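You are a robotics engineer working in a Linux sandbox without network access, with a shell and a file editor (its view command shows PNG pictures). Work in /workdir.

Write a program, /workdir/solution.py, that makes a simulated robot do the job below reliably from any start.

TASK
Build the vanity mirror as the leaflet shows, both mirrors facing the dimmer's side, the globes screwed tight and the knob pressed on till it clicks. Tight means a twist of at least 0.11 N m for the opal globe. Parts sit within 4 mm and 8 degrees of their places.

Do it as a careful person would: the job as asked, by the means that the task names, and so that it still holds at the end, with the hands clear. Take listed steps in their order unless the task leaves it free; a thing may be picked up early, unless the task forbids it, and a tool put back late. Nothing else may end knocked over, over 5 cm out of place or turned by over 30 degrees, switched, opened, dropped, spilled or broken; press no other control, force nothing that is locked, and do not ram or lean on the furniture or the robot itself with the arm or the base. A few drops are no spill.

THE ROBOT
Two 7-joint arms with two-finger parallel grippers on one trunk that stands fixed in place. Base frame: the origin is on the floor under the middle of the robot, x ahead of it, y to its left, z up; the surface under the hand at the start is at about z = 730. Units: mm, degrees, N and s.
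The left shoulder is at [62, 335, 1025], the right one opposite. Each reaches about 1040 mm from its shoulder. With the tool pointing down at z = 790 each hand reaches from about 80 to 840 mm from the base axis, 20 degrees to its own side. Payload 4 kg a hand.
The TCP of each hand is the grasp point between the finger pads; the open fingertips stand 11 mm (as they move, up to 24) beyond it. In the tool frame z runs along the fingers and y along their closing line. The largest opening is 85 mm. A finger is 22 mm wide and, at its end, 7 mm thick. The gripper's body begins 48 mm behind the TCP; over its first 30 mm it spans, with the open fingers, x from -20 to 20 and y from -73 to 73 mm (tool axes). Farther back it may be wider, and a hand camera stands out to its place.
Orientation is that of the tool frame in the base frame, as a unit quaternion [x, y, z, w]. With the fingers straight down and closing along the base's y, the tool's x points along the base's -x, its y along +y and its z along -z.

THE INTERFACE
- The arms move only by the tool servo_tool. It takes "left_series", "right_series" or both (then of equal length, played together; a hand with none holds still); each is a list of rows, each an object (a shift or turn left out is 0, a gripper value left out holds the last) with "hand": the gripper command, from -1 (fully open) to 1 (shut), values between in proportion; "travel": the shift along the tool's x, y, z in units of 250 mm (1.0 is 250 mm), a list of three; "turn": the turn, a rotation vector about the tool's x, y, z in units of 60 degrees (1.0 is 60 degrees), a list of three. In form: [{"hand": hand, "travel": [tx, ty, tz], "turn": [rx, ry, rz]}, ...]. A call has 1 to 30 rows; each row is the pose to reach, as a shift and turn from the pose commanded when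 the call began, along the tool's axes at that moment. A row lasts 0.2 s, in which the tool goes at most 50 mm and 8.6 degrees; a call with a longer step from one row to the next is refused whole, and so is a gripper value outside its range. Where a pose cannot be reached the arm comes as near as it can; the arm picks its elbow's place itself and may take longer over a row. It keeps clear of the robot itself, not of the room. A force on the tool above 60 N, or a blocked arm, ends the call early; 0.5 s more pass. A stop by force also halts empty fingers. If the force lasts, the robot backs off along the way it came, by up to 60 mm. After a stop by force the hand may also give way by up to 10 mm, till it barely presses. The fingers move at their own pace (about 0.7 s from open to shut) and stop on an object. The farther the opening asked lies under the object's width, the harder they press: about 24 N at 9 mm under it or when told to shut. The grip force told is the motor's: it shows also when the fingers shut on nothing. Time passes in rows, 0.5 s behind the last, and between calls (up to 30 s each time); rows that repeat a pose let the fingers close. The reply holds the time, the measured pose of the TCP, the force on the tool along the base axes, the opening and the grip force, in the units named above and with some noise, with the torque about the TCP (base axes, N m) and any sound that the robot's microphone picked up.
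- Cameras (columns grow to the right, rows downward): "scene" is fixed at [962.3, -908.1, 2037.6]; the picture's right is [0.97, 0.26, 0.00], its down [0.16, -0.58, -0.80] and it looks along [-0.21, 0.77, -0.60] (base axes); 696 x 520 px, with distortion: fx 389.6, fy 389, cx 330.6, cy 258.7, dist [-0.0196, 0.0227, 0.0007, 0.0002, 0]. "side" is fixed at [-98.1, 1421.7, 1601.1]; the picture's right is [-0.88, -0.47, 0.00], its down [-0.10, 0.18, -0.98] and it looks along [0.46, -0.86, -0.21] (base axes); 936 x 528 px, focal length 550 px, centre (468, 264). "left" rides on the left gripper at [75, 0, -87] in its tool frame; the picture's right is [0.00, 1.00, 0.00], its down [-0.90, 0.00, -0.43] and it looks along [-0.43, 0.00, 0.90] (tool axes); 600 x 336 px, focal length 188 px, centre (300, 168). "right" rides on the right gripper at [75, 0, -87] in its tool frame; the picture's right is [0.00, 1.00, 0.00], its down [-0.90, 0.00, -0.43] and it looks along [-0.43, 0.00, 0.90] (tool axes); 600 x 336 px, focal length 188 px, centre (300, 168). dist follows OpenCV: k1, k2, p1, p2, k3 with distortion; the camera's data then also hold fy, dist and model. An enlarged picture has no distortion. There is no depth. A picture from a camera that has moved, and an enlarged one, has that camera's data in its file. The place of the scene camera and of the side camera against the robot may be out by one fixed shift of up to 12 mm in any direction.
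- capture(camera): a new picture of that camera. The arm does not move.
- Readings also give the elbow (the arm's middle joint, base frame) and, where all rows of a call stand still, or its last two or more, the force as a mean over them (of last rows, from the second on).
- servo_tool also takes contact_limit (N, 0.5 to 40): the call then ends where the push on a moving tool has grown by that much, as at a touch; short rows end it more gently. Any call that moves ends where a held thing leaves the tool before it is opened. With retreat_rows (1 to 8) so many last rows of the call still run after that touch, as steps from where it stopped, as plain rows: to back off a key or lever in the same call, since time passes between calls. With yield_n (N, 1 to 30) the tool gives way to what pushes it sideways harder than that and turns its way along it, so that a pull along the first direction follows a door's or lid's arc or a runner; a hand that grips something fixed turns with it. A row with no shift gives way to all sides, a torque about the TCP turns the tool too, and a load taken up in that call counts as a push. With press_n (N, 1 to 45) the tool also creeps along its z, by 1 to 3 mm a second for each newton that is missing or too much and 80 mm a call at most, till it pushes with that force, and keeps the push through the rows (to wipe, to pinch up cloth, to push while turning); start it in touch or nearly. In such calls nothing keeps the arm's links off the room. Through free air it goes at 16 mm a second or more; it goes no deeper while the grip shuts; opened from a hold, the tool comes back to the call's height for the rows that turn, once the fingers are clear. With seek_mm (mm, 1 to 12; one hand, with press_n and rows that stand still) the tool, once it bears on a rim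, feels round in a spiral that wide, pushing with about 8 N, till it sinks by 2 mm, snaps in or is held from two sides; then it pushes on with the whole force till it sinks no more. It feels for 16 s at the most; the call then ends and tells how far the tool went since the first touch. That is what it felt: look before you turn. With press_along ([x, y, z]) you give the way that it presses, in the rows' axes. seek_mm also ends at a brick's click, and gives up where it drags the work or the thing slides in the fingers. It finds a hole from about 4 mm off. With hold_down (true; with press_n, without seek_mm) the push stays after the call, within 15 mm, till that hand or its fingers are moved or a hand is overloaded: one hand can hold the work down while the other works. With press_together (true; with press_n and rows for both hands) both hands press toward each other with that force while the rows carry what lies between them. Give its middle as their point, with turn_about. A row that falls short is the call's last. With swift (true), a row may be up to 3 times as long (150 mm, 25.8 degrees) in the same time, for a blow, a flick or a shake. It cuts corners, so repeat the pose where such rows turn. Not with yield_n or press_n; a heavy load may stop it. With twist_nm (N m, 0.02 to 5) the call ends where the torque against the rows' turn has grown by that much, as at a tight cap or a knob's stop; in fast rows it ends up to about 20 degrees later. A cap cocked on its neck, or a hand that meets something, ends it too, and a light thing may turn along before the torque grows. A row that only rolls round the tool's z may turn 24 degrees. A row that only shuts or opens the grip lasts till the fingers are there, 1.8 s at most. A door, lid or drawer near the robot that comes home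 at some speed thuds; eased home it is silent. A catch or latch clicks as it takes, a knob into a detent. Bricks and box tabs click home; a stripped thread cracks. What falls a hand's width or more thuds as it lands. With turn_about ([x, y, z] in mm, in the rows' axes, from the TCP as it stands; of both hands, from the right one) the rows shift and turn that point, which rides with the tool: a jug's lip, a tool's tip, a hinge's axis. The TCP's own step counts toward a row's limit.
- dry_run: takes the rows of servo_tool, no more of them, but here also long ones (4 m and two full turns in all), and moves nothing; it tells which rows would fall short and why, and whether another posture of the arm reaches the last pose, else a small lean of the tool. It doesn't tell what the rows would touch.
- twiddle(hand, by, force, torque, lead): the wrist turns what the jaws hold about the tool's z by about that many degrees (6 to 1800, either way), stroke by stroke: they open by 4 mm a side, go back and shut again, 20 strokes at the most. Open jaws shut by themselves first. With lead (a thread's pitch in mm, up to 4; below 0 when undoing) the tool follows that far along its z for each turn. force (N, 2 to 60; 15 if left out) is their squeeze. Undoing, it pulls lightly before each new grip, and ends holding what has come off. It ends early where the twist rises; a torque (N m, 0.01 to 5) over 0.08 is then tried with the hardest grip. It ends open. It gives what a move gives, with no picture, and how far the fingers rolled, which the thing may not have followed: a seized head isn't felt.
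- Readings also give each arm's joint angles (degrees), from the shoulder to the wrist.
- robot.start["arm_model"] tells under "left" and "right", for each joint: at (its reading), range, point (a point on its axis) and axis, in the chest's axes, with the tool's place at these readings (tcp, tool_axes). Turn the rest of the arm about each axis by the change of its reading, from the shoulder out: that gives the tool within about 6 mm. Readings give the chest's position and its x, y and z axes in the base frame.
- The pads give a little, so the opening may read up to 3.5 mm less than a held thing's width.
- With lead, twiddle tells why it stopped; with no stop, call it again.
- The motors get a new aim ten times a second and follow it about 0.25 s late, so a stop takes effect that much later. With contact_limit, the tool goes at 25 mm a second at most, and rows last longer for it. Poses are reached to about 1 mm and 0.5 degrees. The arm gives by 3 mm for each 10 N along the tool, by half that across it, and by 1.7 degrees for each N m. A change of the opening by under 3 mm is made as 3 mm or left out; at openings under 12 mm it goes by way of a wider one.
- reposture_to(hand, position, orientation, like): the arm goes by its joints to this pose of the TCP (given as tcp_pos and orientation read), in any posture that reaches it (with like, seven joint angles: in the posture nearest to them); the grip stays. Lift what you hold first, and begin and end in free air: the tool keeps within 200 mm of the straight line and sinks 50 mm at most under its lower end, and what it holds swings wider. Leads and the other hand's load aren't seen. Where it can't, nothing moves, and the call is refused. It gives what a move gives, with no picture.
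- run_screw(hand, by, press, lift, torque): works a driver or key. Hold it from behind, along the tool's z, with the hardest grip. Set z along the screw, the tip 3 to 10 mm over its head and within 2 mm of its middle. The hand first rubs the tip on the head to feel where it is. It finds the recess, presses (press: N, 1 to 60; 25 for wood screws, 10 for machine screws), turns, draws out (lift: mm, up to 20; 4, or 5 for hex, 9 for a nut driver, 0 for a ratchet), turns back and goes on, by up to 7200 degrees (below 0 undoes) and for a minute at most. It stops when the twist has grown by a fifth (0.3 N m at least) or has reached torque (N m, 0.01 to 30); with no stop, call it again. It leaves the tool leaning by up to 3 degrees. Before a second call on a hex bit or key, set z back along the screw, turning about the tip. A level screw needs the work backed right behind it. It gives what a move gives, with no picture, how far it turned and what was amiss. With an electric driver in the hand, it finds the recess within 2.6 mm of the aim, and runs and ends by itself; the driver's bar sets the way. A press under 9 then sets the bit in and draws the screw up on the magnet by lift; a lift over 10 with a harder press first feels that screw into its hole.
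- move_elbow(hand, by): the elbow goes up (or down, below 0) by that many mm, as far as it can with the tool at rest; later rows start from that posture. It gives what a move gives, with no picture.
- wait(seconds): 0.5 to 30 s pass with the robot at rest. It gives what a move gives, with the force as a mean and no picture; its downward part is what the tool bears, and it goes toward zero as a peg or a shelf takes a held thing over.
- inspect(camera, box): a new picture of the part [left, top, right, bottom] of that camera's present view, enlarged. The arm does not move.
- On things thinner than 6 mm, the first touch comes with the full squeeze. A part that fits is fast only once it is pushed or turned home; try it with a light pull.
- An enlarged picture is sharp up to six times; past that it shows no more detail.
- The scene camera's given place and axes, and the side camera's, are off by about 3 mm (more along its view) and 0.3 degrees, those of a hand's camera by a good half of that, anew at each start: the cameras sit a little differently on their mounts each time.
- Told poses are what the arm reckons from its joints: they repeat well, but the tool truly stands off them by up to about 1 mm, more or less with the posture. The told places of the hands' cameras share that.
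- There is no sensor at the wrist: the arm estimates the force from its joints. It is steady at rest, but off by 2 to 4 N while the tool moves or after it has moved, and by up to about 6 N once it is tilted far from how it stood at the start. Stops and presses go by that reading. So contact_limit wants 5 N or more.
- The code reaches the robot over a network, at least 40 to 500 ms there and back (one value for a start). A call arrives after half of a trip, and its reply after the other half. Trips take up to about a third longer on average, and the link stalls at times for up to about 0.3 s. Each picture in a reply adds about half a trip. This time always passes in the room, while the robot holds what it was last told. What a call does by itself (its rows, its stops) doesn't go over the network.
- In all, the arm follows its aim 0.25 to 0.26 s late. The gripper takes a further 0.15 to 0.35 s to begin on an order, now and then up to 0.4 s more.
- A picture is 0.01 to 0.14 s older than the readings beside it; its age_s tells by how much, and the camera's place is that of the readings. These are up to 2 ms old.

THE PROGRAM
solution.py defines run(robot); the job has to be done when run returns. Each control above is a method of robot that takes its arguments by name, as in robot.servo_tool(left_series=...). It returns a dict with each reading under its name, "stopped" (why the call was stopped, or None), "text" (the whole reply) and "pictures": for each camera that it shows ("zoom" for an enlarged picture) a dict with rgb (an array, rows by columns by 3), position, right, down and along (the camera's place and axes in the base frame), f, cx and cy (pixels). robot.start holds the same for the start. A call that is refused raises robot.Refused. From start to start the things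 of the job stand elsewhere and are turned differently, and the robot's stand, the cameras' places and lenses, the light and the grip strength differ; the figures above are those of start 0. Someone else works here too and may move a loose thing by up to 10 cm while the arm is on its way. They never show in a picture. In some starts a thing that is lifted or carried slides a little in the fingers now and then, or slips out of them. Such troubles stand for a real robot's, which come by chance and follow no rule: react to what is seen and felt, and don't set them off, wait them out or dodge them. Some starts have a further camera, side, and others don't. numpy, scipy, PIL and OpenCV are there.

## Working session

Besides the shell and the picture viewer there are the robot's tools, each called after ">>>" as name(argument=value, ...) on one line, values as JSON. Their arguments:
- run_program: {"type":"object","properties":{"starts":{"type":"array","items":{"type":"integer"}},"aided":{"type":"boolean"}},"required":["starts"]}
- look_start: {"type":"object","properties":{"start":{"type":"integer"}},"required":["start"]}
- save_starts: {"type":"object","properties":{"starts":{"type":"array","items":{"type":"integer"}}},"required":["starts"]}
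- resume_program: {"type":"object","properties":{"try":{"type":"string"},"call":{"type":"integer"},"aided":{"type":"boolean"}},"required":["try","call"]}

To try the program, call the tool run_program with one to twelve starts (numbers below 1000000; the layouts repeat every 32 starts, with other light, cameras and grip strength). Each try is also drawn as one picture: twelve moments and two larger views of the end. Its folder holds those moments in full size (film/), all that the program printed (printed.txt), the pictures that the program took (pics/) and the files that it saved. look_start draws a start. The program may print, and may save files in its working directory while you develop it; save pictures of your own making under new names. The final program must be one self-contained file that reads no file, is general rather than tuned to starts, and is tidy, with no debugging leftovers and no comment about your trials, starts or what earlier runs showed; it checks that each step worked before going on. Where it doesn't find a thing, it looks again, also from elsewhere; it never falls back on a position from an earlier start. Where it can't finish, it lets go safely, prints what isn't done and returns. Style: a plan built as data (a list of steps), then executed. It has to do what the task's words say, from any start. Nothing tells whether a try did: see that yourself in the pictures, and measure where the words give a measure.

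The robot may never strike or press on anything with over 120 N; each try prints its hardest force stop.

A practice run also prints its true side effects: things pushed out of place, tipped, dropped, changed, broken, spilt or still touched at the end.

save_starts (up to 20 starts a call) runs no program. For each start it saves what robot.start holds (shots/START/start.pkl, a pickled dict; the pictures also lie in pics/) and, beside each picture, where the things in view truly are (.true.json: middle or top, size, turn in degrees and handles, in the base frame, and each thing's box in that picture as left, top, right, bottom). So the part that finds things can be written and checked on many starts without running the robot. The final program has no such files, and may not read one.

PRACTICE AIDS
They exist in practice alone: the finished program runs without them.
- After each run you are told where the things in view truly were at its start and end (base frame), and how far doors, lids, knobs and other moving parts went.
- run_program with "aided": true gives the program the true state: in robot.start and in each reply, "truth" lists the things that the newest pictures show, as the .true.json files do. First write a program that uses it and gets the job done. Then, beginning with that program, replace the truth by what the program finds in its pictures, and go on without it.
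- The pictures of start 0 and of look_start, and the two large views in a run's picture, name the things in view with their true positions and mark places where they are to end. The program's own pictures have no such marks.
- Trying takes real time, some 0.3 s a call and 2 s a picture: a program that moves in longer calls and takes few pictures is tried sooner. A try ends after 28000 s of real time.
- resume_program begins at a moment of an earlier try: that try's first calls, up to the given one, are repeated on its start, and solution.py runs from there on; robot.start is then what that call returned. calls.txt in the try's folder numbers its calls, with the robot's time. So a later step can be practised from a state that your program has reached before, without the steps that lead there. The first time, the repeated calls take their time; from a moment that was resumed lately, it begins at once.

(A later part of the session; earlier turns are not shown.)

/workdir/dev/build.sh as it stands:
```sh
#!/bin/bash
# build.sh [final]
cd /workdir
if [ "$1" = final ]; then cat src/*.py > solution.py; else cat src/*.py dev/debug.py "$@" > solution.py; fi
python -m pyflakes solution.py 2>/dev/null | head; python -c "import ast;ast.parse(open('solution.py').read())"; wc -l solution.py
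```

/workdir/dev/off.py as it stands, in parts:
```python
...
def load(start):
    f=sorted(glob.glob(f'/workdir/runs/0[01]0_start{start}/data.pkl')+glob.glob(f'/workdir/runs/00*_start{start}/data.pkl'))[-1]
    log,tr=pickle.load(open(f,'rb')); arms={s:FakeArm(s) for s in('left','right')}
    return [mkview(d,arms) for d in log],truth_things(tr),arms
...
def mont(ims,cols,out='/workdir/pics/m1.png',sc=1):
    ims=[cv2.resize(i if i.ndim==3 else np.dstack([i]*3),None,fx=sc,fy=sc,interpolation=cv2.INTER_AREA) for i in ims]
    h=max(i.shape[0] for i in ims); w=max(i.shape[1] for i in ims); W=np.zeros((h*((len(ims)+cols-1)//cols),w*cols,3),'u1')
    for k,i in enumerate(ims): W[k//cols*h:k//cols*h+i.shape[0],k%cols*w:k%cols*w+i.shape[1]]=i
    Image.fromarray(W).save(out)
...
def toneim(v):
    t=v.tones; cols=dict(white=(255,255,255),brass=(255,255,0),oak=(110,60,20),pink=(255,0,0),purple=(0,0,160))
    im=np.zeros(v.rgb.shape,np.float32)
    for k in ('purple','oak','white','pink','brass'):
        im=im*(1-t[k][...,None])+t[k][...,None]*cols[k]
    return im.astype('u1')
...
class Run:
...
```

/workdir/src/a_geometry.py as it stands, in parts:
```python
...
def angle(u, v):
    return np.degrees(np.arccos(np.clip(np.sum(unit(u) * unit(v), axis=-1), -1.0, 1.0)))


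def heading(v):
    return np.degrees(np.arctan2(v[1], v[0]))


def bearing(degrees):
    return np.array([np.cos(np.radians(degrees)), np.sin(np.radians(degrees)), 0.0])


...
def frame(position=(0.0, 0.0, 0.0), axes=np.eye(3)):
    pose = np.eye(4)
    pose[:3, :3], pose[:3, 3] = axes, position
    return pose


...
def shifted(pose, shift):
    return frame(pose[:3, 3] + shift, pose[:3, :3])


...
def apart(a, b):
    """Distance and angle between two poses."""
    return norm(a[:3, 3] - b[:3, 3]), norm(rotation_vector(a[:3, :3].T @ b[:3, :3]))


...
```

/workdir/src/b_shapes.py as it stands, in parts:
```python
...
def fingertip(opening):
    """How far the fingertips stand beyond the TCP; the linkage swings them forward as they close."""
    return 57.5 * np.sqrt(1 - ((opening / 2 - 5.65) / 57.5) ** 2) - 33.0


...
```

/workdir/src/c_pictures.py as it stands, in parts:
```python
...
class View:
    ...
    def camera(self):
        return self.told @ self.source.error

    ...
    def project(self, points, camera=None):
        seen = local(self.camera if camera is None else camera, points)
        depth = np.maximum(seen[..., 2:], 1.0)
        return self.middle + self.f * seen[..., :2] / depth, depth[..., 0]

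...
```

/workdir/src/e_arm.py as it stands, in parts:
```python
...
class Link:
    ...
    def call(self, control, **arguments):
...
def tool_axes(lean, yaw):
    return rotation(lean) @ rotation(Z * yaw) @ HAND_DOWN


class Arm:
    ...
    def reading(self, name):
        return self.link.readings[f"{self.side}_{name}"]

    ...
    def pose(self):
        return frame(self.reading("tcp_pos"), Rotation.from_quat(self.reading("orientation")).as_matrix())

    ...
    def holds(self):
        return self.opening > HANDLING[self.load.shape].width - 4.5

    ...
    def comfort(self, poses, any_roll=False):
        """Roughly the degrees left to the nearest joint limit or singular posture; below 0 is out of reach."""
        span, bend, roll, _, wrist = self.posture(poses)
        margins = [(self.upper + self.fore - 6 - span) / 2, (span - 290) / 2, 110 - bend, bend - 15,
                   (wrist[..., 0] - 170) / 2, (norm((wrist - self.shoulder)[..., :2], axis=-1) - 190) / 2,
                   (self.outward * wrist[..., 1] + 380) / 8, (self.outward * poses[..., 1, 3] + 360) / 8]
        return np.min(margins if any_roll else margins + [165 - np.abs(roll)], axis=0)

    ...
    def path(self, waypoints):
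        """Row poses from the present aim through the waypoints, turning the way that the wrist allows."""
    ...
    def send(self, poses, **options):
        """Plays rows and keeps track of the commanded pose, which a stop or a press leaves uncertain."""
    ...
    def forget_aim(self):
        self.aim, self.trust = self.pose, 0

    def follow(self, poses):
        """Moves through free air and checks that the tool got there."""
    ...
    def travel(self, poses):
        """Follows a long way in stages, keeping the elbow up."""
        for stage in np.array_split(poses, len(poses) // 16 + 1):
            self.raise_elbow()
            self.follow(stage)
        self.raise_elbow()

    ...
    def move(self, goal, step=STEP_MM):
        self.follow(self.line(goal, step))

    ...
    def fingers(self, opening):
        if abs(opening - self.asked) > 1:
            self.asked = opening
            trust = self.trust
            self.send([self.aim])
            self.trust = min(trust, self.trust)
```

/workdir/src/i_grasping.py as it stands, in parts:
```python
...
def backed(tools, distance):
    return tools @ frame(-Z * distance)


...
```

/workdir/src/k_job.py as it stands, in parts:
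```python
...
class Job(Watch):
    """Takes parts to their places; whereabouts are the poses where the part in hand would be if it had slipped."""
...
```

```bash
cd /workdir && cat > dev/ctx.sh <<'E'
#!/bin/bash
# ctx.sh run start [before] [after] [nth trouble]
f=/workdir/runs/$1_start$2/debug.txt
n=$(grep -n '!!' $f | grep -v take_stock | sed -n "${5:-1}p" | cut -d: -f1)
sed -n "$((n-${3:-25})),$((n+${4:-3}))p" $f | cut -c1-${W:-190}
E
chmod +x dev/ctx.sh; dev/ctx.sh 017 5 16 3; echo ------; dev/ctx.sh 017 4 12 25
```

```text
102     fit#83 v0+12 panel rest s807 e0.97 m0.50 q0.76 664.5,410.0,735.8 y179.9 t0.0 mv 1.3/0.0 T -0.5,0.0,-0.2 y-90 t0
102 build_in (call 48) post  
102 locate_base (call 48)
102     fit#84 v18+2 base s2369 e0.89 m0.76 q0.81 620.3,181.2,766.0 y-20.6 t0.0 mv 0.1/0.0 T -0.7,0.2,0.5 y-21 t0
102   plan post [510. 395. 819.] cost 13.0 cpu 0.0 left direct lean 1 tilt 0
102   plan post [509. 325. 820.] cost 13.0 cpu 0.0 left direct lean 1 tilt 0
102 examine (call 50) post
102 close_views (call 50) post
120     best#85+12 v20+2 post s687 e0.87 m0.91 q0.76 508.9,396.1,740.3 y-90.6 t0.4 mv 3.3/88.6 T -0.8,0.5,-0.7 y-90 t0
120     best#97+8 v20+2 post s691 e0.85 m0.89 q0.74 509.6,395.0,740.9 y-90.3 t0.0 mv 0.2/88.2 T -0.4,-0.0,-0.1 y-90 t0
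120   plan post [510. 395. 822.] cost 13.0 cpu 0.0 left direct lean 0 tilt 0
120 pick_up (call 58) post 
127     fit#105 v22+1 post s206 e0.90 m0.87 q0.87 509.5,394.8,740.9 y-89.9 t0.0 mv 0.2/0.4 T -0.4,-0.2,-0.1 y-90 t0
132     fit#106 v23+1 post s236 e0.89 m0.89 q0.88 509.4,394.8,740.9 y-89.9 t0.1 mv 0.1/0.0 T -0.6,-0.2,-0.1 y-90 t0
136 put_down (call 66) left 
137   call 67 servo_tool {} stop: stopped in row 5 (left hand): the held thing left the tool; the commanded p heard: None pos [397.4, 389.8, 948.8] F [0.2, -0.8, 1.2] w 7.2 {}
137 !! put_down: Trouble the left hand did not get through: stopped in row 5 (left hand): the held thing left the tool; the commanded pose is now the measured one
137 !! build_in: Trouble the left hand did not get through: stopped in row 5 (left hand): the held thing left the tool; the commanded pose is now the measured one
137 recover (call 67)
137 examine (call 67) post
------
115   plan post [310. 164. 822.] cost 13.0 cpu 0.0 left direct lean 1 tilt 0
115   plan post [312. 234. 819.] cost 13.0 cpu 0.0 left direct lean 0 tilt 0
115 examine (call 58) post
115 close_views (call 58) post
130     best#102+12 v22+2 post s689 e0.79 m0.87 q0.66 311.8,235.6,741.8 y-92.8 t0.8 mv 4.0/97.5 T -0.8,0.6,0.8 y-92 t0
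130     best#114+8 v22+2 post s691 e0.80 m0.85 q0.66 312.6,234.0,741.2 y-92.3 t0.1 mv 0.4/97.0 T -0.5,-0.1,0.2 y-92 t0
130   plan post [313. 234. 822.] cost 13.0 cpu 0.0 left direct lean 0 tilt 0
130 pick_up (call 63) post 
151     fit#122 v24+1 post s208 e0.92 m0.89 q0.89 312.3,234.0,741.2 y-92.2 t0.1 mv 0.3/0.1 T -0.8,-0.0,0.2 y-92 t0
156     fit#123 v25+1 post s238 e0.89 m0.85 q0.88 312.2,234.0,741.2 y-92.1 t0.1 mv 0.1/0.1 T -0.9,-0.1,0.2 y-92 t0
160 put_down (call 77) left 
162   call 78 servo_tool {} stop: stopped in row 5 (left hand): the held thing left the tool; the commanded p heard: None pos [318.9, 233.8, 1074.4] F [-0.1, 0.1, 0.1] w 8.0 {}
162 !! put_down: Trouble the left hand did not get through: stopped in row 5 (left hand): the held thing left the tool; the commanded pose is now the measured one
162 !! build_in: Trouble the left hand did not get through: stopped in row 5 (left hand): the held thing left the tool; the commanded pose is now the measured one
162 recover (call 78)
162 examine (call 78) post
162 close_views (call 78) post
168     best#124+12 v26+2 post s472 e0.21 m0.24 q0.13 312.1,233.6,737.0 y175.1 t2.5 mv 4.2/92.8 T 4.4,72.2,-4.0 y178 t0
168     best#136+8 v26+2 post s494 e0.17 m0.17 q0.11 317.4,237.8,741.0 y175.9 t0.0 mv 6.5/92.0 T 7.4,73.8,0.0 y178 t0
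168 search (call 83) post
177     find post [('309.5,231.5,755.6 y177.4 t95.0', 'T -2.0,0.1,-11.5 y88 t102')]
177 examine (call 88) post
177 close_views (call 88) post
190     best#151+12 v30+2 post s1231 e0.88 m0.87 q0.85 312.2,231.6,773.4 y104.4 t100.9 mv 18.0/84.7 T 0.1,-0.9,-1.9 y88 t102
190     best#163+8 v30+2 post s1029 e0.74 m0.86 q0.71 314.5,229.0,746.0 y162.2 t90.0 mv 5.7/90.0 T 0.9,-2.0,-14.0 y88 t102
190 build_in (call 96) post  
190 locate_base (call 96)
190     fit#171 v32+2 base s2026 e0.85 m0.73 q0.70 343.4,-32.9,766.0 y-120.2 t0.0 mv 0.4/0.1 T 0.4,0.1,0.5 y-120 t0
190   plan post [310. 164. 822.] cost 13.0 cpu 0.0 left direct lean 1 tilt 0
190   plan post [315. 311. 758.] cost 31.6 cpu 0.3 left direct lean 41 tilt 60
190 examine (call 98) post
190 close_views (call 98) post
206     best#172+12 v34+2 post s473 e0.86 m0.89 q0.74 309.3,164.2,741.0 y177.3 t0.2 mv 1.2/179.1 T -0.5,0.0,-0.0 y178 t0
206     best#184+8 v34+2 post s471 e0.85 m0.88 q0.74 309.5,164.0,741.0 y177.5 t0.0 mv 0.6/178.9 T -0.5,-0.0,-0.0 y178 t0
206   plan post [310. 164. 822.] cost 13.0 cpu 0.0 left direct lean 0 tilt 0
206 pick_up (call 106) post 
218     fit#192 v36+1 post s208 e0.86 m0.88 q0.80 309.8,164.3,741.0 y177.8 t0.0 mv 0.5/0.3 T -0.1,0.3,-0.0 y178 t0
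223     fit#193 v37+1 post s238 e0.92 m0.88 q0.91 310.0,164.4,741.0 y178.1 t0.0 mv 0.2/0.3 T -0.0,0.4,-0.0 y178 t0
```

```bash
cd /workdir && grep -c "held thing left" runs/017*/debug.txt; W=170 dev/ctx.sh 017 8 34 3; echo ------; W=170 dev/ctx.sh 017 1 28 3
```

```text
runs/017_start1/debug.txt:0
runs/017_start3/debug.txt:0
runs/017_start4/debug.txt:3
runs/017_start5/debug.txt:3
runs/017_start6/debug.txt:0
runs/017_start7/debug.txt:0
runs/017_start8/debug.txt:0
runs/017_start9/debug.txt:0
315 build_in (call 219) globe  
315 locate_base (call 219)
315     fit#270 v98+2 base s5514 e0.75 m0.75 q0.70 427.8,103.6,766.3 y-173.5 t0.1 mv 0.4/0.1 T -0.2,0.6,0.8 y-174 t0
315   plan globe [588. -27. 751.] cost 15.4 cpu 0.1 right direct lean 0 tilt 70
315   plan globe [ 432. -324.  754.] cost 23.8 cpu 0.3 right direct lean 29 tilt 42
315   plan globe [ 696. -218.  743.] cost 15.4 cpu 0.0 right direct lean 1 tilt 70
315   plan globe [346. -23. 750.] cost 28.1 cpu 0.2 left direct lean 1 tilt 70
315 examine (call 221) globe
315 close_views (call 221) globe
321     best#271+12 v100+1 globe s161 e0.94 m0.83 q0.91 582.8,-20.2,754.2 y129.6 t69.7 mv 0.5/0.2 T 0.5,0.9,1.4 y4 t71
326     best#283+6 v100+2 globe s325 e0.95 m0.90 q0.91 582.8,-20.5,753.6 y123.9 t70.5 mv 0.7/2.1 T 0.5,0.6,0.9 y4 t71
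326     best#289+2 v100+2 globe s325 e0.95 m0.90 q0.91 582.8,-20.6,753.9 y128.9 t70.5 mv 0.4/0.1 T 0.5,0.5,1.2 y4 t71
326   plan globe [588. -26. 751.] cost 15.4 cpu 0.1 right direct lean 0 tilt 70
326 pick_up (call 227) globe 
331     fit#291 v102+1 globe s162 e0.96 m0.85 q0.93 582.9,-20.5,753.9 y128.9 t70.5 mv 0.2/0.0 T 0.7,0.6,1.2 y4 t71
336     fit#292 v103+1 globe s160 e0.94 m0.89 q0.80 582.9,-20.7,753.9 y128.9 t70.5 mv 0.2/0.0 T 0.7,0.4,1.2 y4 t71
339 put_down (call 235) right 
348 sight (call 238) right 
348     best#293+5 v104+3 globe s462 e0.83 m0.84 q0.61 535.4,96.5,996.5 y-113.2 t1.8 mv 2.6/1.7 T 0.1,2.5,0.4 y-87 t1
348     fit#298 v104+3 globe s462 e0.81 m0.84 q0.60 535.2,96.1,996.3 y-112.1 t1.8 mv 0.4/1.2 T -0.1,2.1,0.3 y-87 t1
348     fit#298 v104+3 base s16764 e0.84 m0.66 q0.64 427.5,104.2,766.1 y-173.0 t0.0 mv 0.8/0.5 T -0.5,1.2,0.6 y-174 t0
352 sight (call 243) right 
352     best#299+5 v107+3 globe s465 e0.79 m0.76 q0.59 534.7,95.9,969.9 y-112.7 t0.5 mv 1.3/0.4 T 0.7,2.8,0.8 y-88 t1
352     fit#304 v107+3 globe s467 e0.78 m0.73 q0.58 534.4,95.6,969.6 y-112.5 t0.4 mv 0.5/0.3 T 0.4,2.5,0.6 y-88 t1
352     fit#304 v107+3 base s10051 e0.77 m0.53 q0.64 427.8,104.5,766.3 y-173.0 t0.0 mv 0.5/0.0 T -0.2,1.5,0.8 y-174 t0
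352 lower (call 246) right  
356 sight (call 248) right 
356     best#305+5 v110+3 globe s409 e0.76 m0.71 q0.57 535.0,96.2,955.8 y-112.7 t1.7 mv 0.6/1.8 T 1.0,2.9,0.8 y-88 t2
356     fit#310 v110+3 globe s399 e0.75 m0.71 q0.56 534.7,95.6,955.5 y-112.1 t2.3 mv 0.7/0.8 T 0.7,2.3,0.5 y-88 t2
356     fit#310 v110+3 base s9837 e0.73 m0.41 q0.67 428.1,104.5,766.3 y-174.0 t0.1 mv 0.4/1.0 T 0.1,1.5,0.8 y-174 t0
359 sight (call 252) right 
359     best#311+5 v113+3 globe s470 e0.75 m0.65 q0.56 534.9,95.6,974.2 y-111.9 t3.4 mv 1.1/1.0 T 0.9,2.1,0.2 y-89 t2
359     fit#316 v113+3 globe s470 e0.74 m0.63 q0.55 534.6,95.1,974.2 y-111.9 t3.6 mv 0.6/0.2 T 0.6,1.6,0.2 y-89 t2
359     fit#316 v113+3 base s21796 e0.39 m0.36 q0.25 427.6,102.5,765.4 y-172.4 t0.1 mv 2.1/1.5 T -0.4,-0.5,-0.1 y-174 t0
359 !! sight: Trouble the base is no longer where it was
359 !! put_down: Trouble the base is no longer where it was
359 !! build_in: Trouble the base is no longer where it was
359 recover (call 255)
------
820 close_views (call 331) globe
829     best#357+12 v140+1 globe s162 e0.89 m0.80 q0.86 474.0,-69.1,754.8 y-90.3 t69.5 mv 1.1/0.5 T -0.9,-0.6,2.0 y36 t71
833     best#369+6 v140+2 globe s324 e0.90 m0.82 q0.87 474.0,-69.0,753.5 y-96.5 t69.9 mv 1.3/2.2 T -0.8,-0.4,0.7 y36 t71
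833     best#375+2 v140+2 globe s324 e0.91 m0.82 q0.88 473.8,-69.0,753.9 y-91.4 t70.5 mv 0.3/0.1 T -1.0,-0.4,1.2 y36 t71
833   plan globe [474. -61. 751.] cost 10.1 cpu 0.0 right direct lean 35 tilt 35
833 pick_up (call 336) globe 
850     fit#377 v142+1 globe s112 e1.00 m0.50 q0.75 475.2,-70.1,753.9 y-91.1 t70.5 mv 1.8/0.3 T 0.3,-1.5,1.2 y36 t71
856     fit#378 v143+1 globe s113 e0.92 m0.50 q0.59 475.3,-70.2,753.8 y-91.0 t70.5 mv 0.2/0.0 T 0.4,-1.6,1.2 y36 t71
861 put_down (call 348) right 
868 sight (call 350) right 
868     best#379+5 v144+3 globe s377 e0.81 m0.90 q0.63 614.6,138.5,995.3 y35.8 t1.0 mv 1.1/1.0 T 0.5,-0.4,0.3 y-168 t0
868     fit#384 v144+3 globe s373 e0.81 m0.92 q0.64 614.7,138.4,995.7 y35.7 t1.3 mv 0.5/0.3 T 0.6,-0.5,0.7 y-168 t0
868     fit#384 v144+3 base s2138 e0.69 m0.62 q0.60 582.5,160.8,766.5 y-69.0 t0.1 mv 2.2/0.1 T 0.5,-1.3,1.0 y-69 t0
874 sight (call 355) right 
874     best#385+5 v147+3 globe s349 e0.80 m0.77 q0.65 614.9,136.7,968.7 y35.9 t0.1 mv 0.3/0.3 T 1.0,-0.3,-0.3 y-167 t1
874     fit#390 v147+3 globe s351 e0.80 m0.77 q0.64 615.0,136.7,969.1 y35.7 t0.2 mv 0.4/0.2 T 1.0,-0.3,0.0 y-167 t1
874     fit#390 v147+3 base s1988 e0.71 m0.64 q0.63 582.4,160.8,766.3 y-69.0 t0.1 mv 0.4/0.1 T 0.4,-1.2,0.8 y-69 t0
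874 lower (call 358) right  
880 sight (call 360) right 
880     best#391+5 v150+3 globe s299 e0.79 m0.74 q0.63 615.1,137.2,955.1 y36.5 t6.0 mv 0.7/5.7 T 1.8,-0.3,0.2 y-167 t0
880     best#396+29 v150+3 globe s299 e0.78 m0.75 q0.63 615.2,137.1,955.0 y36.6 t6.3 mv 0.2/0.5 T 2.0,-0.5,0.0 y-167 t0
880     fit#425 v150+3 globe s299 e0.78 m0.74 q0.62 615.3,137.0,955.2 y36.6 t6.7 mv 0.2/0.6 T 2.1,-0.6,0.2 y-167 t0
880     fit#425 v150+3 base s2010 e0.70 m0.71 q0.61 582.2,161.5,766.5 y-68.8 t0.1 mv 0.8/0.2 T 0.2,-0.5,1.0 y-69 t0
887 sight (call 364) right 
887     best#426+5 v153+3 globe s361 e0.68 m0.10 q0.53 614.9,136.5,972.8 y36.5 t5.0 mv 0.6/1.5 T 1.6,-0.4,-0.2 y-167 t0
887     best#431+29 v153+3 globe s416 e0.66 m0.34 q0.51 614.9,136.5,972.8 y38.1 t31.0 mv 0.0/26.5 T 4.2,1.9,0.9 y-167 t0
887     fit#460 v153+3 globe s411 e0.62 m0.35 q0.48 615.1,136.2,971.5 y38.5 t30.3 mv 1.3/0.8 T 4.4,1.7,-0.4 y-167 t0
887     fit#460 v153+3 base s2000 e0.39 m0.35 q0.32 581.7,162.9,767.7 y-69.2 t0.4 mv 2.2/0.5 T -0.3,0.8,2.2 y-69 t0
887 !! sight: Trouble the base is no longer where it was
887 !! put_down: Trouble the base is no longer where it was
887 !! build_in: Trouble the base is no longer where it was
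887 recover (call 367)
```

```bash
cd /workdir && W=170 dev/ctx.sh 017 4 12 0 3; echo ------; W=170 dev/ctx.sh 017 9 9 0; grep -n "plan globe" runs/017_start9/debug.txt | tail -3;  echo ------; W=170 dev/ctx.sh 017 6 15 24
```

```text
599 locate_base (call 313)
599     fit#389 v131+2 base s5963 e0.80 m0.78 q0.69 343.4,-32.7,766.0 y-120.0 t0.1 mv 0.4/0.1 T 0.4,0.3,0.5 y-120 t0
599   plan globe [ 609. -283.  746.] cost 16.7 cpu 0.1 right direct lean 34 tilt 35
599   plan globe [ 345. -223.  751.] cost 41.9 cpu 0.7 right direct lean 8 tilt 72
599   plan globe [ 277. -279.  750.] cost 35.2 cpu 0.5 right direct lean 17 tilt 54
599 examine (call 315) globe
599 close_views (call 315) globe
619     best#390+12 v133+1 globe s162 e0.92 m0.78 q0.89 601.8,-285.1,748.9 y-167.3 t69.2 mv 0.4/0.4 T 1.1,-0.5,2.0 y-45 t71
625     best#402+6 v133+2 globe s324 e0.92 m0.82 q0.85 601.4,-285.3,747.6 y-171.6 t71.5 mv 1.3/2.7 T 0.8,-0.6,1.1 y-45 t71
625     best#408+2 v133+2 globe s324 e0.92 m0.82 q0.85 601.4,-285.2,747.9 y-167.5 t70.5 mv 0.3/0.2 T 0.8,-0.5,1.3 y-45 t71
625   plan globe [ 609. -284.  745.] cost 15.4 cpu 0.1 right direct lean 36 tilt 35
625 pick_up (call 324) globe 
625 !! pick_up: Trouble no free way for the right hand
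------
713 close_views (call 348) globe
736     best#392+12 v142+1 globe s162 e0.96 m0.91 q0.93 657.5,-78.4,754.9 y-13.0 t69.9 mv 0.8/154.1 T 1.1,0.3,2.1 y-132 t71
745     best#404+6 v142+2 globe s325 e0.93 m0.89 q0.88 657.2,-78.7,753.6 y-16.1 t70.8 mv 1.3/1.4 T 0.9,0.0,1.0 y-132 t71
745     best#410+2 v142+2 globe s325 e0.71 m0.70 q0.67 656.8,-77.8,749.0 y-13.4 t70.5 mv 1.4/0.0 T 0.5,0.9,-3.7 y-132 t71
745   plan globe [650. -77. 751.] cost 20.2 cpu 0.1 left direct lean 14 tilt 70
745 pick_up (call 359) globe 
762     fit#412 v144+1 globe s159 e0.84 m0.79 q0.79 657.0,-78.1,753.6 y-16.2 t70.8 mv 0.7/0.0 T 0.6,0.6,1.0 y-132 t71
766     fit#413 v145+1 globe s137 e0.92 m0.74 q0.85 656.6,-78.3,753.6 y-16.6 t70.8 mv 0.4/0.4 T 0.3,0.6,1.0 y-132 t71
770 put_down (call 371) left 
770 !! put_down: Trouble no free way for the left hand
356:974   plan globe [ 518. -188.  751.] cost inf cpu 0.7
367:980   plan globe [ 518. -188.  751.] cost inf cpu 0.7
378:986   plan globe [ 518. -188.  751.] cost inf cpu 0.7
------
352 build_in (call 215) globe  
352 locate_base (call 215)
352     fit#268 v96+2 base s4444 e0.80 m0.75 q0.73 624.6,192.7,766.4 y24.0 t0.3 mv 0.4/0.3 T -0.4,-0.3,0.9 y24 t0
352   plan globe [ 487. -273.  751.] cost 10.2 cpu 0.0 right direct lean 36 tilt 35
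352   plan globe [ 615. -116.  770.] cost 3.1 cpu 0.1 left direct lean 20 tilt 20
352   plan globe [ 617. -311.  754.] cost 7.4 cpu 0.1 right direct lean 33 tilt 35
352   plan globe [655. -54. 764.] cost 3.1 cpu 0.0 left direct lean 20 tilt 20
352 examine (call 217) globe
352 close_views (call 217) globe
359     best#269+12 v98+1 globe s114 e0.36 m0.50 q0.28 657.4,-54.2,771.7 y-90.1 t0.6 mv 2.2/90.2 T -4.6,-4.1,13.6 y31 t71
362     best#281+6 v98+2 globe s253 e0.79 m0.69 q0.73 660.6,-57.4,754.5 y-72.5 t17.1 mv 17.8/23.9 T -2.2,-9.6,-3.2 y31 t71
362   plan globe [660. -60. 747.] cost 1.1 cpu 0.0 left direct lean 17 tilt 0
362 pick_up (call 222) globe 
382     fit#287 v100+1 globe s112 e0.83 m0.50 q0.79 662.0,-58.0,754.5 y-72.6 t17.1 mv 1.6/0.1 T -0.7,-10.2,-3.2 y31 t71
387   call 232 servo_tool {'contact_limit': 8} stop: stopped in row 12 (left hand): the force on the tool changed by as much as  heard: None pos [664.1, -51.9, 773.8] F [
387 !! pick_up: Trouble the hand met something on its way to the globe
387 !! build_in: Trouble the hand met something on its way to the globe
387 recover (call 232)
391 build_in (call 233) globe  
391 locate_base (call 233)
391     fit#288 v101+2 base s3489 e0.77 m0.86 q0.63 624.8,191.8,766.0 y24.2 t0.1 mv 1.0/0.2 T -0.2,-1.2,0.5 y24 t0
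391   plan globe [ 487. -273.  751.] cost 10.2 cpu 0.0 right direct lean 36 tilt 35
391   plan globe [ 615. -116.  770.] cost 3.2 cpu 0.1 left direct lean 19 tilt 20
391   plan globe [ 617. -311.  754.] cost 7.4 cpu 0.1 right direct lean 33 tilt 35
391   plan globe [661. -60. 747.] cost 1.6 cpu 0.0 left direct lean 17 tilt 0
391 examine (call 235) globe
391 close_views (call 235) globe
395     best#289+12 v103+1 globe s128 e0.84 m0.79 q0.80 662.3,-58.1,754.5 y-74.3 t18.1 mv 0.3/2.2 T -0.6,-10.4,-3.1 y31 t71
399     best#301+6 v103+2 globe s248 e0.80 m0.78 q0.71 662.2,-58.2,753.9 y-77.0 t11.6 mv 0.6/26.1 T 1.8,-7.9,-3.9 y31 t71
399   plan globe [664. -58. 746.] cost 0.3 cpu 0.0 left direct lean 12 tilt 0
399 pick_up (call 240) globe 
402     fit#307 v105+1 globe s112 e0.82 m0.50 q0.68 661.9,-58.4,753.9 y-77.0 t11.6 mv 0.4/0.0 T 1.5,-8.1,-3.9 y31 t71
407   SHORT left call 245 5/0 goal 659.8,-58.7,763.9 y-155.1 t168.4 j0 [33.0, 61.4, -11.8, 48.3, 21.0, 64.4, 109.6] j [32.7, 66.4, -11.1, 47.6, 22.0, 60.0, 109.0] model [
407     fit#308 v106+1 globe s144 e0.77 m0.29 q0.59 662.7,-58.6,753.9 y-76.9 t11.6 mv 0.9/0.1 T 1.3,-8.3,-3.9 y30 t70
409 !! pick_up: Trouble the fingers did not close on the globe
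409 !! build_in: Trouble the fingers did not close on the globe
409 recover (call 247)
414   SHORT left call 249 6/1 goal 647.6,-60.5,839.5 y-155.2 t167.8 j0 [32.7, 66.0, -11.0, 48.2, 22.1, 59.5, 108.8] j [32.8, 60.4, -12.3, 48.8, 21.2, 64.9, 109.2] model [
414 build_in (call 249) globe  
414 locate_base (call 249)
```

```bash
cd /workdir && grep -h "twiddle" runs/017_start7/debug.txt | cut -c1-420 | head -3; grep -n "screw_tight (" runs/017_start3/debug.txt | head -2; grep "twiddle" -B1 runs/017_start7/calls.txt | head -8; tail -5 runs/017_start3/debug.txt | cut -c1-200;  grep -n "fit#" runs/017_start3/debug.txt | tail -3 | cut -c1-200; cat dev/truth.py; ls runs/017_start3; head -c 1500 shots/3/pics/000_scene.true.json
```

```text
569   call 278 twiddle {'hand': 'left', 'by': 720, 'lead': 2.0, 'torque': 0.18, 'force': 15} stop: None heard: None pos [330.0, 28.6, 961.8] F [-1.0, -0.4, 1.1] w 51.5 {'fingers rolled': 720.0, 'strokes': 5}
610   call 279 twiddle {'hand': 'left', 'by': 720, 'lead': 2.0, 'torque': 0.18, 'force': 15} stop: the twist at the wrist rose to the torque asked for heard: None pos [328.8, 28.4, 962.3] F [-1.1, 1.1, 1.5] w 51.5 {'fingers rolled': 356.0, 'strokes': 4}
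748   call 327 twiddle {'hand': 'left', 'by': 720, 'lead': 2.0, 'torque': 0.18, 'force': 15} stop: None heard: None pos [397.2, 8.2, 962.2] F [0.1, 0.4, 1.6] w 52.1 {'fingers rolled': 720.0, 'strokes': 6}
211:416 screw_tight (call 289) 
214:416 screw_tight (call 289) 
277 518.2 s servo_tool
278 568.7 s twiddle
279 610.4 s twiddle
--
326 685.4 s servo_tool
327 747.7 s twiddle
328 790.6 s twiddle
--
416 !! screw_tight: Trouble no hand gets at the globe
416 recover (call 289)
416 screw_tight (call 289) 
416 !! screw_tight: Trouble no hand gets at the globe
416 recover (call 289)
205:412     fit#319 v124+3 base s1124 e0.70 m0.81 q0.61 573.8,35.9,766.1 y164.6 t0.1 mv 0.6/0.2 T -1.2,-0.1,0.6 y164 t0
209:416     fit#321 v127+2 globe s288 e0.71 m0.89 q0.61 668.5,-13.6,955.3 y-45.4 t0.1 mv 0.5/0.0 T -0.6,0.4,0.3 y127 t0
210:416     fit#321 v127+2 base s4415 e0.73 m0.83 q0.68 574.2,36.4,766.5 y164.3 t0.2 mv 0.8/0.4 T -0.8,0.5,1.0 y164 t0
def truth_things(things):
    table={'vanity mirror base':(BASE,10,0),'grooved post':(POST,-81,0),'mirror panel':(PANEL,-63.5,0),'light bar':(BAR,-16,0),'round magnifier':(MAGNIFIER,15,0),
    'opal globe':(GLOBE,3,0),'dimmer knob':(KNOB,-9,0),'oak magnifier rest':(MAGNIFIER_REST,-11,90),'purple work mat':(MAT,3,90),'oak globe rest':(GLOBE_REST,-9,90),
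    'oak post rest':(POST_REST,-12,90),'oak mirror rest':(PANEL_REST,-11,90),'vanity mirror leaflet':(LEAFLET,-133,90)}
    out=[]
    for t in things:
        if t['name'] not in table: continue
        sh,dz,dy=table[t['name']]; c=t['centre']; T=level(c[0],c[1],c[2]+dz,t['yaw']+dy)
        if sh is LEAFLET: T=T@frame((-96.5,0,0))
        th=Thing(sh,T); th.raw=t; out.append(th)
    return out
calls.txt
data.pkl
debug.txt
film
film.png
pics
printed.txt
solution.py
{"time_s": 0.0, "things": [{"name": "vanity mirror base", "centre": [575.0, 36.0, 756.0], "size": [260.0, 110.0, 41.0], "yaw": 164.0, "tilt": 0, "foot_top_z": [736.0, 777.0], "box": [253, 327, 317, 363]}, {"name": "grooved post", "centre": [514.0, 328.0, 822.0], "size": [20.0, 20.0, 162.0], "yaw": -90.0, "tilt": 0, "foot_top_z": [741.0, 903.0], "box": [279, 276, 285, 301]}, {"name": "grooved post", "centre": [514.0, 258.0, 822.0], "size": [20.0, 20.0, 162.0], "yaw": 180.0, "tilt": 0, "foot_top_z": [741.0, 903.0], "box": [276, 286, 283, 311]}, {"name": "mirror panel", "centre": [669.0, 343.0, 804.0], "size": [190.0, 6.0, 127.0], "yaw": -90.0, "tilt": 0, "foot_top_z": [741.0, 868.0], "box": [310, 270, 316, 314]}, {"name": "light bar", "centre": [697.0, -353.0, 752.0], "size": [260.0, 34.0, 32.0], "yaw": -80.0, "tilt": 0, "foot_top_z": [736.0, 768.0], "box": [295, 396, 308, 470]}, {"name": "round magnifier", "centre": [497.0, -139.0, 777.0], "size": [52.0, 16.0, 82.0], "yaw": 33.0, "tilt": 0, "foot_top_z": [736.0, 818.0], "box": [250, 363, 264, 379]}, {"name": "opal globe", "centre": [441.0, -284.0, 750.0], "size": [36.0, 36.0, 52.0], "yaw": 136.0, "tilt": 70, "foot_top_z": [721.0, 779.0], "box": [228, 403, 241, 413]}, {"name": "opal globe", "centre": [571.0, -185.0, 750.0], "size": [36.0, 36.0, 52.0], "yaw": -132.0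, "tilt": 71, "foot_top_z": [719.0, 782.0], "box": [269, 380, 279, 394]}, {"name": "opal globe", "centre": [749.0, -145.0, 750.0], "size": [36.0, 36.0, 52.0], "yaw": 
```

```bash
cd /workdir && cat > dev/ex4.py <<'E'

def run(robot):
    st=_pk.load(open('/workdir/shots/3/start.pkl','rb')) if False else None
    print([k for k in robot.start if not k.startswith(('left','right'))])
    robot.start.setdefault('pictures',{})
    for s in('left','right'): robot.start['pictures'].setdefault(s,robot.capture(camera=s)['pictures'][s])
    job=Job(robot); _J[0]=job; arm=job.arms[1]; arm.forget_aim()
    C=np.array([668.8,-13.9,955.0]); az=heading(C-arm.shoulder); LEAN=22
    def tool(a,dz=0):
        axes=tool_axes(np.cross(bearing(a),Z)*LEAN,a)
        return frame(C+Z*dz-axes@(0,0,fingertip(36)-14),axes)
    def truth():
        r=job.link.call('capture',camera='scene'); t=r['truth']; t=t if isinstance(t,list) else t['things']
        return [(x['centre'],x['yaw'],x['tilt']) for x in t if x['name'] in('opal globe','vanity mirror base') and (x['centre'][2]>900 or x['name'][0]=='v')]
    print(arm.pose.round(1)[:3,3],[arm.comfort(tool(az+k)).round(1) for k in(-40,0,40)],truth())
    arm.move(shifted(arm.aim,Z*15)); arm.fingers(50)
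    arm.travel(arm.path([backed(tool(az+35),60)]))
    arm.move(tool(az+35),8)
    total=0
    for k in range(20):
        dz=-total/360*2
        arm.fingers(24)
        t0=arm.reading('wrist_torque'); p0=arm.pose
        poses=[tool(a,dz) for a in np.linspace(az+35,az-35,18)[1:]]
        r=arm.send(poses,twist_nm=0.15)
        turn=apart(p0,arm.pose)[1]; total+=turn
        print(k,round(turn),'t0',t0,'t1',arm.reading('wrist_torque'),'F',arm.reading('contact_force'),str(r['stopped'])[:60],r.get('heard'),truth() if k%4==0 or r['stopped'] else '')
        arm.fingers(46)
        a=heading(arm.pose[:3,2]); 
        arm.follow([tool(b,dz) for b in np.linspace(a,az+35,11)[1:]])
    print(truth())
E
dev/build.sh dev/ex4.py
```

```text
1981 solution.py
```

>>> resume_program(try="017_start3", call=289, aided=true)

```text
start 3: the program ran to its end; ended at 592 s after 99 calls; force stops 0; side effects: none; picture: runs/018_start3/film.png
truly, at the start (base frame, mm): vanity mirror base middle [575.0, 36.0, 756.0], turned 164.0 degrees; grooved post middle [514.0, 328.0, 822.0], turned -90.0 degrees; grooved post middle [514.0, 258.0, 822.0], turned 180.0 degrees; mirror panel middle [669.0, 343.0, 804.0], turned -90.0 degrees; light bar middle [697.0, -353.0, 752.0], turned -80.0 degrees; round magnifier middle [497.0, -139.0, 777.0], turned 33.0 degrees; opal globe middle [441.0, -284.0, 750.0], turned 136.0 degrees; opal globe middle [571.0, -185.0, 750.0], turned -132.0 degrees; opal globe middle [749.0, -145.0, 750.0], turned -53.0 degrees; opal globe middle [683.0, -105.0, 750.0], turned 138.0 degrees; dimmer knob middle [421.0, -126.0, 743.0], turned -114.0 degrees; purple work mat middle [599.0, 63.0, 733.0], turned -90.0 degrees; oak magnifier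 rest middle [514.0, -257.0, 747.0], turned -90.0 degrees; oak post rest middle [514.0, 293.0, 748.0], turned -90.0 degrees; oak globe rest middle [624.0, -227.0, 745.0], turned -90.0 degrees; oak mirror rest middle [669.0, 343.0, 747.0], turned -90.0 degrees
truly, at the end (base frame, mm): vanity mirror base middle [575.0, 36.0, 756.0], turned 164.0 degrees; grooved post middle [472.0, 42.0, 825.0], turned -16.0 degrees; grooved post middle [665.0, -12.0, 825.0], turned 164.0 degrees; mirror panel middle [568.0, 15.0, 829.0], turned 164.0 degrees; light bar middle [568.0, 15.0, 910.0], turned -16.0 degrees; round magnifier middle [497.0, -139.0, 777.0], turned 33.0 degrees; opal globe middle [669.0, -13.0, 942.0], turned 0.0 degrees; opal globe middle [571.0, -185.0, 750.0], turned -132.0 degrees; opal globe middle [749.0, -145.0, 750.0], turned -53.0 degrees; opal globe middle [683.0, -105.0, 750.0], turned 138.0 degrees; dimmer knob middle [421.0, -126.0, 743.0], turned -114.0 degrees; purple work mat middle [599.0, 63.0, 733.0], turned -90.0 degrees; vanity mirror leaflet middle [892.0, 38.0, 863.0], turned -90.0 degrees; oak globe rest middle [624.0, -227.0, 745.0], turned -90.0 degrees; oak magnifier rest middle [514.0, -257.0, 747.0], turned -90.0 degrees; oak post rest middle [514.0, 293.0, 748.0], turned -90.0 degrees
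 torque grew by the amount None [([575.0, 36.0, 756.0], 164.0, 0), ([670.0, -14.0, 946.0], 15.0, 0)]
4 26 t0 [-0.11, -0.16, -0.02] t1 [0.09, -0.35, -0.08] F [-1.3, -0.2, -1.8] stopped in row 8 (right hand): the torque grew by the amount None [([575.0, 36.0, 756.0], 164.0, 0), ([670.0, -14.0, 946.0], -10.0, 0)]
5 64 t0 [0.15, -0.18, 0.07] t1 [0.11, -0.2, 0.06] F [-0.3, 0.1, 1.5] None None 
6 28 t0 [0.11, -0.32, -0.07] t1 [-0.04, -0.47, 0.04] F [-1.7, 0.6, 0.6] stopped in row 9 (right hand): the torque grew by the amount None [([575.0, 36.0, 756.0], 164.0, 0), ([670.0, -14.0, 946.0], -102.0, 0)]
7 64 t0 [-0.07, -0.28, 0.09] t1 [0.15, -0.39, 0.06] F [-0.7, 0.5, 2.2] None None 
8 65 t0 [0.19, -0.44, 0.05] t1 [0.29, -0.46, 0.11] F [-0.8, -0.6, 2.0] None None [([575.0, 36.0, 756.0], 164.0, 0), ([669.0, -15.0, 945.0], 128.0, 0)]
9 64 t0 [0.13, -0.41, 0.02] t1 [-0.05, 0.0, -0.03] F [0.7, 1.6, 3.1] None None 
10 65 t0 [0.11, -0.09, -0.06] t1 [0.07, -0.4, -0.04] F [-1.2, 0.1, 3.1] None None 
11 7 t0 [0.06, -0.21, 0.0] t1 [0.19, -0.13, 0.11] F [0.8, -0.8, 0.7] stopped in row 3 (right hand): the torque grew by the amount None [([575.0, 36.0, 756.0], 164.0, 0), ([669.0, -13.0, 944.0], -7.0, 0)]
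12 64 t0 [0.09, -0.24, -0.09] t1 [0.14, -0.42, 0.16] F [-1.5, 0.9, 1.0] stopped in row 17 (right hand): the torque grew by the amoun None [([575.0, 36.0, 756.0], 164.0, 0), ([669.0, -14.0, 944.0], -71.0, 0)]
13 65 t0 [-0.08, -0.19, -0.01] t1 [0.23, -0.52, 0.01] F [-0.6, 0.0, 2.1] None None 
14 65 t0 [-0.22, -0.06, 0.09] t1 [0.12, -0.45, -0.1] F [-1.6, 1.3, 2.1] None None 
15 15 t0 [0.05, -0.3, -0.13] t1 [0.02, -0.3, 0.0] F [-1.2, 0.7, -0.8] stopped in row 4 (right hand): the torque grew by the amount None [([575.0, 36.0, 756.0], 164.0, 0), ([669.0, -14.0, 943.0], 145.0, 0)]
16 64 t0 [0.01, -0.14, 0.02] t1 [-0.01, -0.22, 0.04] F [0.3, 0.0, -1.2] None None [([575.0, 36.0, 756.0], 164.0, 0), ([669.0, -13.0, 943.0], 81.0, 0)]
17 6 t0 [-0.07, -0.3, -0.06] t1 [0.12, -0.19, -0.01] F [-1.2, -0.4, 2.2] stopped in row 3 (right hand): the torque grew by the amount None [([575.0, 36.0, 756.0], 164.0, 0), ([669.0, -13.0, 943.0], 75.0, 0)]
18 65 t0 [0.0, -0.34, -0.09] t1 [-0.09, -0.64, -0.02] F [-2.0, 1.5, 1.6] None None 
19 10 t0 [0.08, -0.35, -0.06] t1 [0.23, -0.12, 0.02] F [-0.9, -0.6, 0.4] stopped in row 4 (right hand): the torque grew by the amount None [([575.0, 36.0, 756.0], 164.0, 0), ([669.0, -13.0, 942.0], 0.0, 0)]
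[([575.0, 36.0, 756.0], 164.0, 0), ([669.0, -13.0, 942.0], 0.0, 0)]
```

```bash
cd /workdir && tail -2 runs/018_start3/calls.txt; head -c 700 runs/018_start3/printed.txt; python - <<'E'
s=open('/workdir/dev/ex4.py').read()
i=s.index("    arm.move(shifted(arm.aim,Z*15))")
s=s[:i]+'''    dz=-5.5
    arm.follow([tool(az+35,dz)]*2)
    for k in range(4):
        arm.fingers(24); out=[]
        for a in np.linspace(az+35,az-35,6)[1:]:
            r=arm.send([tool(a+d,dz) for d in (10.5,7,3.5,0)])
            out.append((arm.reading('wrist_torque')[2],truth()[-1][1],r.get('heard') or ''))
        print(k,out,truth())
        arm.fingers(46)
        arm.follow([tool(b,dz) for b in np.linspace(az-35,az+35,11)[1:]])
'''
open('/workdir/dev/ex4.py','w').write(s)
E
dev/build.sh dev/ex4.py
```

```text
387 592.1 s servo_tool
388 592.2 s capture
['stopped', 'text', 'time_s', 'chest position', 'chest axes', '1.57 times; it has an f, cx and cy of its own', 'truth', 'pictures', 'arm_model']
[ 626.8   31.5 1005.1] [np.float64(39.0), np.float64(-15.0), np.float64(39.0)] [([575.0, 36.0, 756.0], 164.0, 0), ([669.0, -14.0, 947.0], 127.0, 0)]
0 26 t0 [-0.23, -0.08, -0.05] t1 [-0.13, -0.37, -0.16] F [-0.4, 1.4, 0.7] stopped in row 8 (right hand): the torque grew by the amount None [([575.0, 36.0, 756.0], 164.0, 0), ([669.0, -14.0, 947.0], 100.0, 0)]
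1 5 t0 [-0.07, -0.11, -0.09] t1 [-0.14, -0.27, -0.05] F [-1.2, 0.6, 2.7] stopped in row 3 (right hand): the torque grew by the amount None [([575.0, 36.0, 756.0], 164.0, 0), ([670.0, -14.0, 947.0]1975 solution.py
```

>>> resume_program(try="018_start3", call=388, aided=true)

```text
start 3: the program ran to its end; ended at 648 s after 60 calls; force stops 0; side effects: none; picture: runs/019_start3/film.png
truly, at the start (base frame, mm): vanity mirror base middle [575.0, 36.0, 756.0], turned 164.0 degrees; grooved post middle [514.0, 328.0, 822.0], turned -90.0 degrees; grooved post middle [514.0, 258.0, 822.0], turned 180.0 degrees; mirror panel middle [669.0, 343.0, 804.0], turned -90.0 degrees; light bar middle [697.0, -353.0, 752.0], turned -80.0 degrees; round magnifier middle [497.0, -139.0, 777.0], turned 33.0 degrees; opal globe middle [441.0, -284.0, 750.0], turned 136.0 degrees; opal globe middle [571.0, -185.0, 750.0], turned -132.0 degrees; opal globe middle [749.0, -145.0, 750.0], turned -53.0 degrees; opal globe middle [683.0, -105.0, 750.0], turned 138.0 degrees; dimmer knob middle [421.0, -126.0, 743.0], turned -114.0 degrees; purple work mat middle [599.0, 63.0, 733.0], turned -90.0 degrees; oak magnifier rest middle [514.0, -257.0, 747.0], turned -90.0 degrees; oak post rest middle [514.0, 293.0, 748.0], turned -90.0 degrees; oak globe rest middle [624.0, -227.0, 745.0], turned -90.0 degrees; oak mirror rest middle [669.0, 343.0, 747.0], turned -90.0 degrees
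truly, at the end (base frame, mm): vanity mirror base middle [575.0, 36.0, 756.0], turned 164.0 degrees; grooved post middle [472.0, 42.0, 825.0], turned -16.0 degrees; grooved post middle [665.0, -12.0, 825.0], turned 164.0 degrees; mirror panel middle [568.0, 15.0, 829.0], turned 164.0 degrees; light bar middle [569.0, 15.0, 910.0], turned -16.0 degrees; round magnifier middle [497.0, -139.0, 777.0], turned 33.0 degrees; opal globe middle [669.0, -14.0, 941.0], turned 126.0 degrees; opal globe middle [571.0, -185.0, 750.0], turned -132.0 degrees; opal globe middle [749.0, -145.0, 750.0], turned -53.0 degrees; opal globe middle [683.0, -105.0, 750.0], turned 138.0 degrees; dimmer knob middle [421.0, -126.0, 743.0], turned -114.0 degrees; purple work mat middle [599.0, 63.0, 733.0], turned -90.0 degrees; vanity mirror leaflet middle [892.0, 38.0, 863.0], turned -90.0 degrees; oak globe rest middle [624.0, -227.0, 745.0], turned -90.0 degrees; oak magnifier rest middle [514.0, -257.0, 747.0], turned -90.0 degrees; oak post rest middle [514.0, 293.0, 748.0], turned -90.0 degrees
['stopped', 'text', 'time_s', 'chest position', 'chest axes', 'taken', 'truth', 'pictures', 'arm_model']
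[667.1 -17.1 959. ] [np.float64(39.0), np.float64(-15.0), np.float64(39.0)] [([575.0, 36.0, 756.0], 164.0, 0), ([669.0, -13.0, 942.0], 0.0, 0)]
0 [(-0.1, -14.0, ''), (-0.13, -28.0, ''), (-0.14, -42.0, ''), (-0.01, -56.0, ''), (-0.09, -64.0, '')] [([575.0, 36.0, 756.0], 164.0, 0), ([670.0, -14.0, 942.0], -64.0, 0)]
1 [(0.07, -78.0, ''), (-0.03, -92.0, ''), (0.02, -106.0, ''), (-0.04, -120.0, ''), (0.22, -129.0, '')] [([575.0, 36.0, 756.0], 164.0, 0), ([669.0, -14.0, 942.0], -128.0, 0)]
2 [(-0.01, -143.0, ''), (-0.06, -156.0, ''), (-0.13, -171.0, ''), (-0.03, 175.0, ''), (-0.01, 167.0, '')] [([575.0, 36.0, 756.0], 164.0, 0), ([670.0, -14.0, 944.0], 167.0, 1)]
3 [(0.08, 153.0, ''), (0.07, 140.0, ''), (0.19, 125.0, ''), (0.5, 125.0, ''), (0.47, 125.0, '')] [([575.0, 36.0, 756.0], 164.0, 0), ([669.0, -13.0, 941.0], 125.0, 1)]
```

```bash
cd /workdir && python - <<'E'
import re,glob
for f in sorted(glob.glob('runs/017*/debug.txt')):
    out=[]
    for l in open(f):
        if 'calibrate (' in l: break
        if ' find ' in l:
            name=l.split('find ')[1].split(' [')[0]; items=re.findall(r"\('([^']*)', '([^']*)'\)",l)
            if not items: out.append(f'{name}: none')
            for p,t in items:
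                if t:
                    e=[float(x) for x in t.split()[1].split(',')]
                    if max(map(abs,e[:2]))>5 or abs(e[2])>6: out.append(f'{name} {p} {t}')
    print(f.split('/')[1],out)
E
grep -n "globe rest" runs/017_start6/debug.txt | head -3 | cut -c1-200; grep -h "fit#.* v0+" runs/017_start8/debug.txt | cut -c1-150
```

```text
017_start1 []
017_start3 ['globe 683.2,-105.9,754.3 y95.4 t70.6 T 0.8,-8.5,1.6 y138 t71', 'magnifier: none']
017_start4 ['mirror panel 467.3,245.0,747.2 y87.7 t1.5 T 0.4,0.7,6.7 y-92 t0', 'magnifier 298.6,184.7,792.2 y138.8 t0.5 T 8.5,650.6,0.2 y-166 t0']
017_start5 []
017_start6 ['leaflet 793.7,111.0,736.6 y2.6 t0.0 T -2.9,-0.7,6.1 y-87 t0', 'post rest 498.5,364.5,742.1 y0.8 t0.0 T 0.5,-2.5,6.6 y-89 t0', 'globe rest: none', 'globe 651.9,-53.5,776.1 y0.1 t0.2 T -10.1,-3.6,18.1 y31 t71']
017_start7 []
017_start8 ['leaflet 644.5,73.7,733.0 y0.1 t0.0 T 1.0,8.9,2.5 y-90 t0', 'globe 691.8,-211.1,751.0 y107.9 t69.2 T 107.1,-191.3,-1.8 y4 t71', 'globe 351.5,-15.7,753.2 y50.5 t70.4 T -7.3,-3.5,0.5 y54 t71', 'magnifier 349.6,-234.5,801.3 y90.1 t4.2 T -327.5,-14.4,49.4 y-72 t92']
017_start9 ['globe 656.4,-78.4,757.0 y138.9 t70.0 T 13.1,-6.4,4.3 y-132 t71']
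8:49     find globe rest []
108     fit#85 v0+12 mat s6971 e0.96 m0.50 q0.96 447.0,91.4,734.2 y0.9 t0.0 mv 2.0/0.2 T -0.0,0.4,-1.8 y-89 t0
108     fit#86 v0+12 leaflet s5282 e0.51 m0.50 q0.44 643.1,73.5,735.4 y0.3 t0.0 mv 2.7/0.2 T -0.4,9.1,4.9 y-90 t0
108     fit#87 v0+12 light bar s5869 e0.80 m0.63 q0.75 571.1,-196.1,737.0 y90.9 t1.3 mv 1.2/0.5 T 0.5,1.0,1.0 y-89 t0
108     fit#88 v0+12 post s266 e0.63 m0.31 q0.56 353.2,354.9,740.5 y-0.2 t1.9 mv 1.5/0.7 T -2.0,-0.2,-0.6 y-89 t0
108     fit#89 v0+12 post s605 e0.63 m0.16 q0.58 358.7,285.1,739.4 y2.3 t0.5 mv 3.7/2.6 T 0.4,0.0,-1.6 y-179 t0
108     fit#90 v0+12 mirror panel s888 e0.87 m0.08 q0.74 512.9,372.1,742.3 y90.9 t0.3 mv 2.1/0.3 T -0.4,0.2,1.8 y-89 t0
108     fit#91 v0+12 globe s877 e0.81 m0.75 q0.79 582.8,-20.7,754.0 y129.9 t69.7 mv 0.8/1.0 T 0.5,0.4,1.3 y4 t71
108     fit#92 v0+12 globe s347 e0.77 m0.77 q0.74 439.2,-326.9,757.0 y-25.3 t68.4 mv 2.5/1.4 T 0.5,1.3,4.1 y95 t71
108     fit#93 v0+12 globe s585 e0.45 m0.56 q0.41 693.9,-211.2,746.4 y109.9 t69.0 mv 5.1/2.2 T 109.5,-191.3,-6.5 y4 t71
108     fit#94 v0+12 globe s586 e0.43 m0.47 q0.38 351.9,-17.3,752.7 y46.6 t71.2 mv 1.7/5.7 T -7.5,-4.6,0.1 y54 t71
108     fit#95 v0+12 magnifier s558 e0.35 m0.49 q0.23 350.9,-236.6,804.5 y90.3 t6.1 mv 4.0/2.0 T -326.7,-16.4,52.6 y-72 t92
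108     fit#96 v0+12 knob s501 e0.77 m0.50 q0.65 424.3,-134.3,736.2 y0.6 t1.2 mv 2.1/0.6 T 0.3,0.8,0.2 y-69 t0
108     fit#97 v0+12 panel rest s982 e0.88 m0.50 q0.82 512.7,372.2,736.6 y-179.1 t0.0 mv 1.8/0.1 T -0.3,0.2,0.6 y-89 t0
```

```bash
cd /workdir && export PYTHONPATH=$PYTHONPATH:/workdir/dev && cat > /tmp/t5.py <<'E'
from off import *
ims=[]
for s,pts in ((3,[(497,-139,777)]),(4,[(290,-466,777)]),(8,[(676,-220,737),(360,-87,750),(354,-18,750)]),(6,[(616,-151,745)])):
    R=Run(f'017_start{s}'); 
    for a in R.arms.values(): a.error=np.eye(4)
    for p in pts:
        p=np.array(p,float); V=[v for v in R.V[:12] if v.holds(v.project(p)[0])]
        V=sorted(V,key=lambda v:angle(v.camera[:3,3]-p,Z))[:2]
        for v in V+V[:1]*(2-len(V)):
            px,d=v.project(p); r=int((140 if s==6 else 60)*v.f/d); c=px.astype(int)+300
            for im in (v.rgb,toneim(v)):
                im=cv2.copyMakeBorder(im,300,300,300,300,0); ims.append(cv2.resize(im[c[1]-r:c[1]+r,c[0]-r:c[0]+r],(200,200),interpolation=cv2.INTER_CUBIC))
mont(ims,8)
E
python /tmp/t5.py
```

```text
(no output)
```

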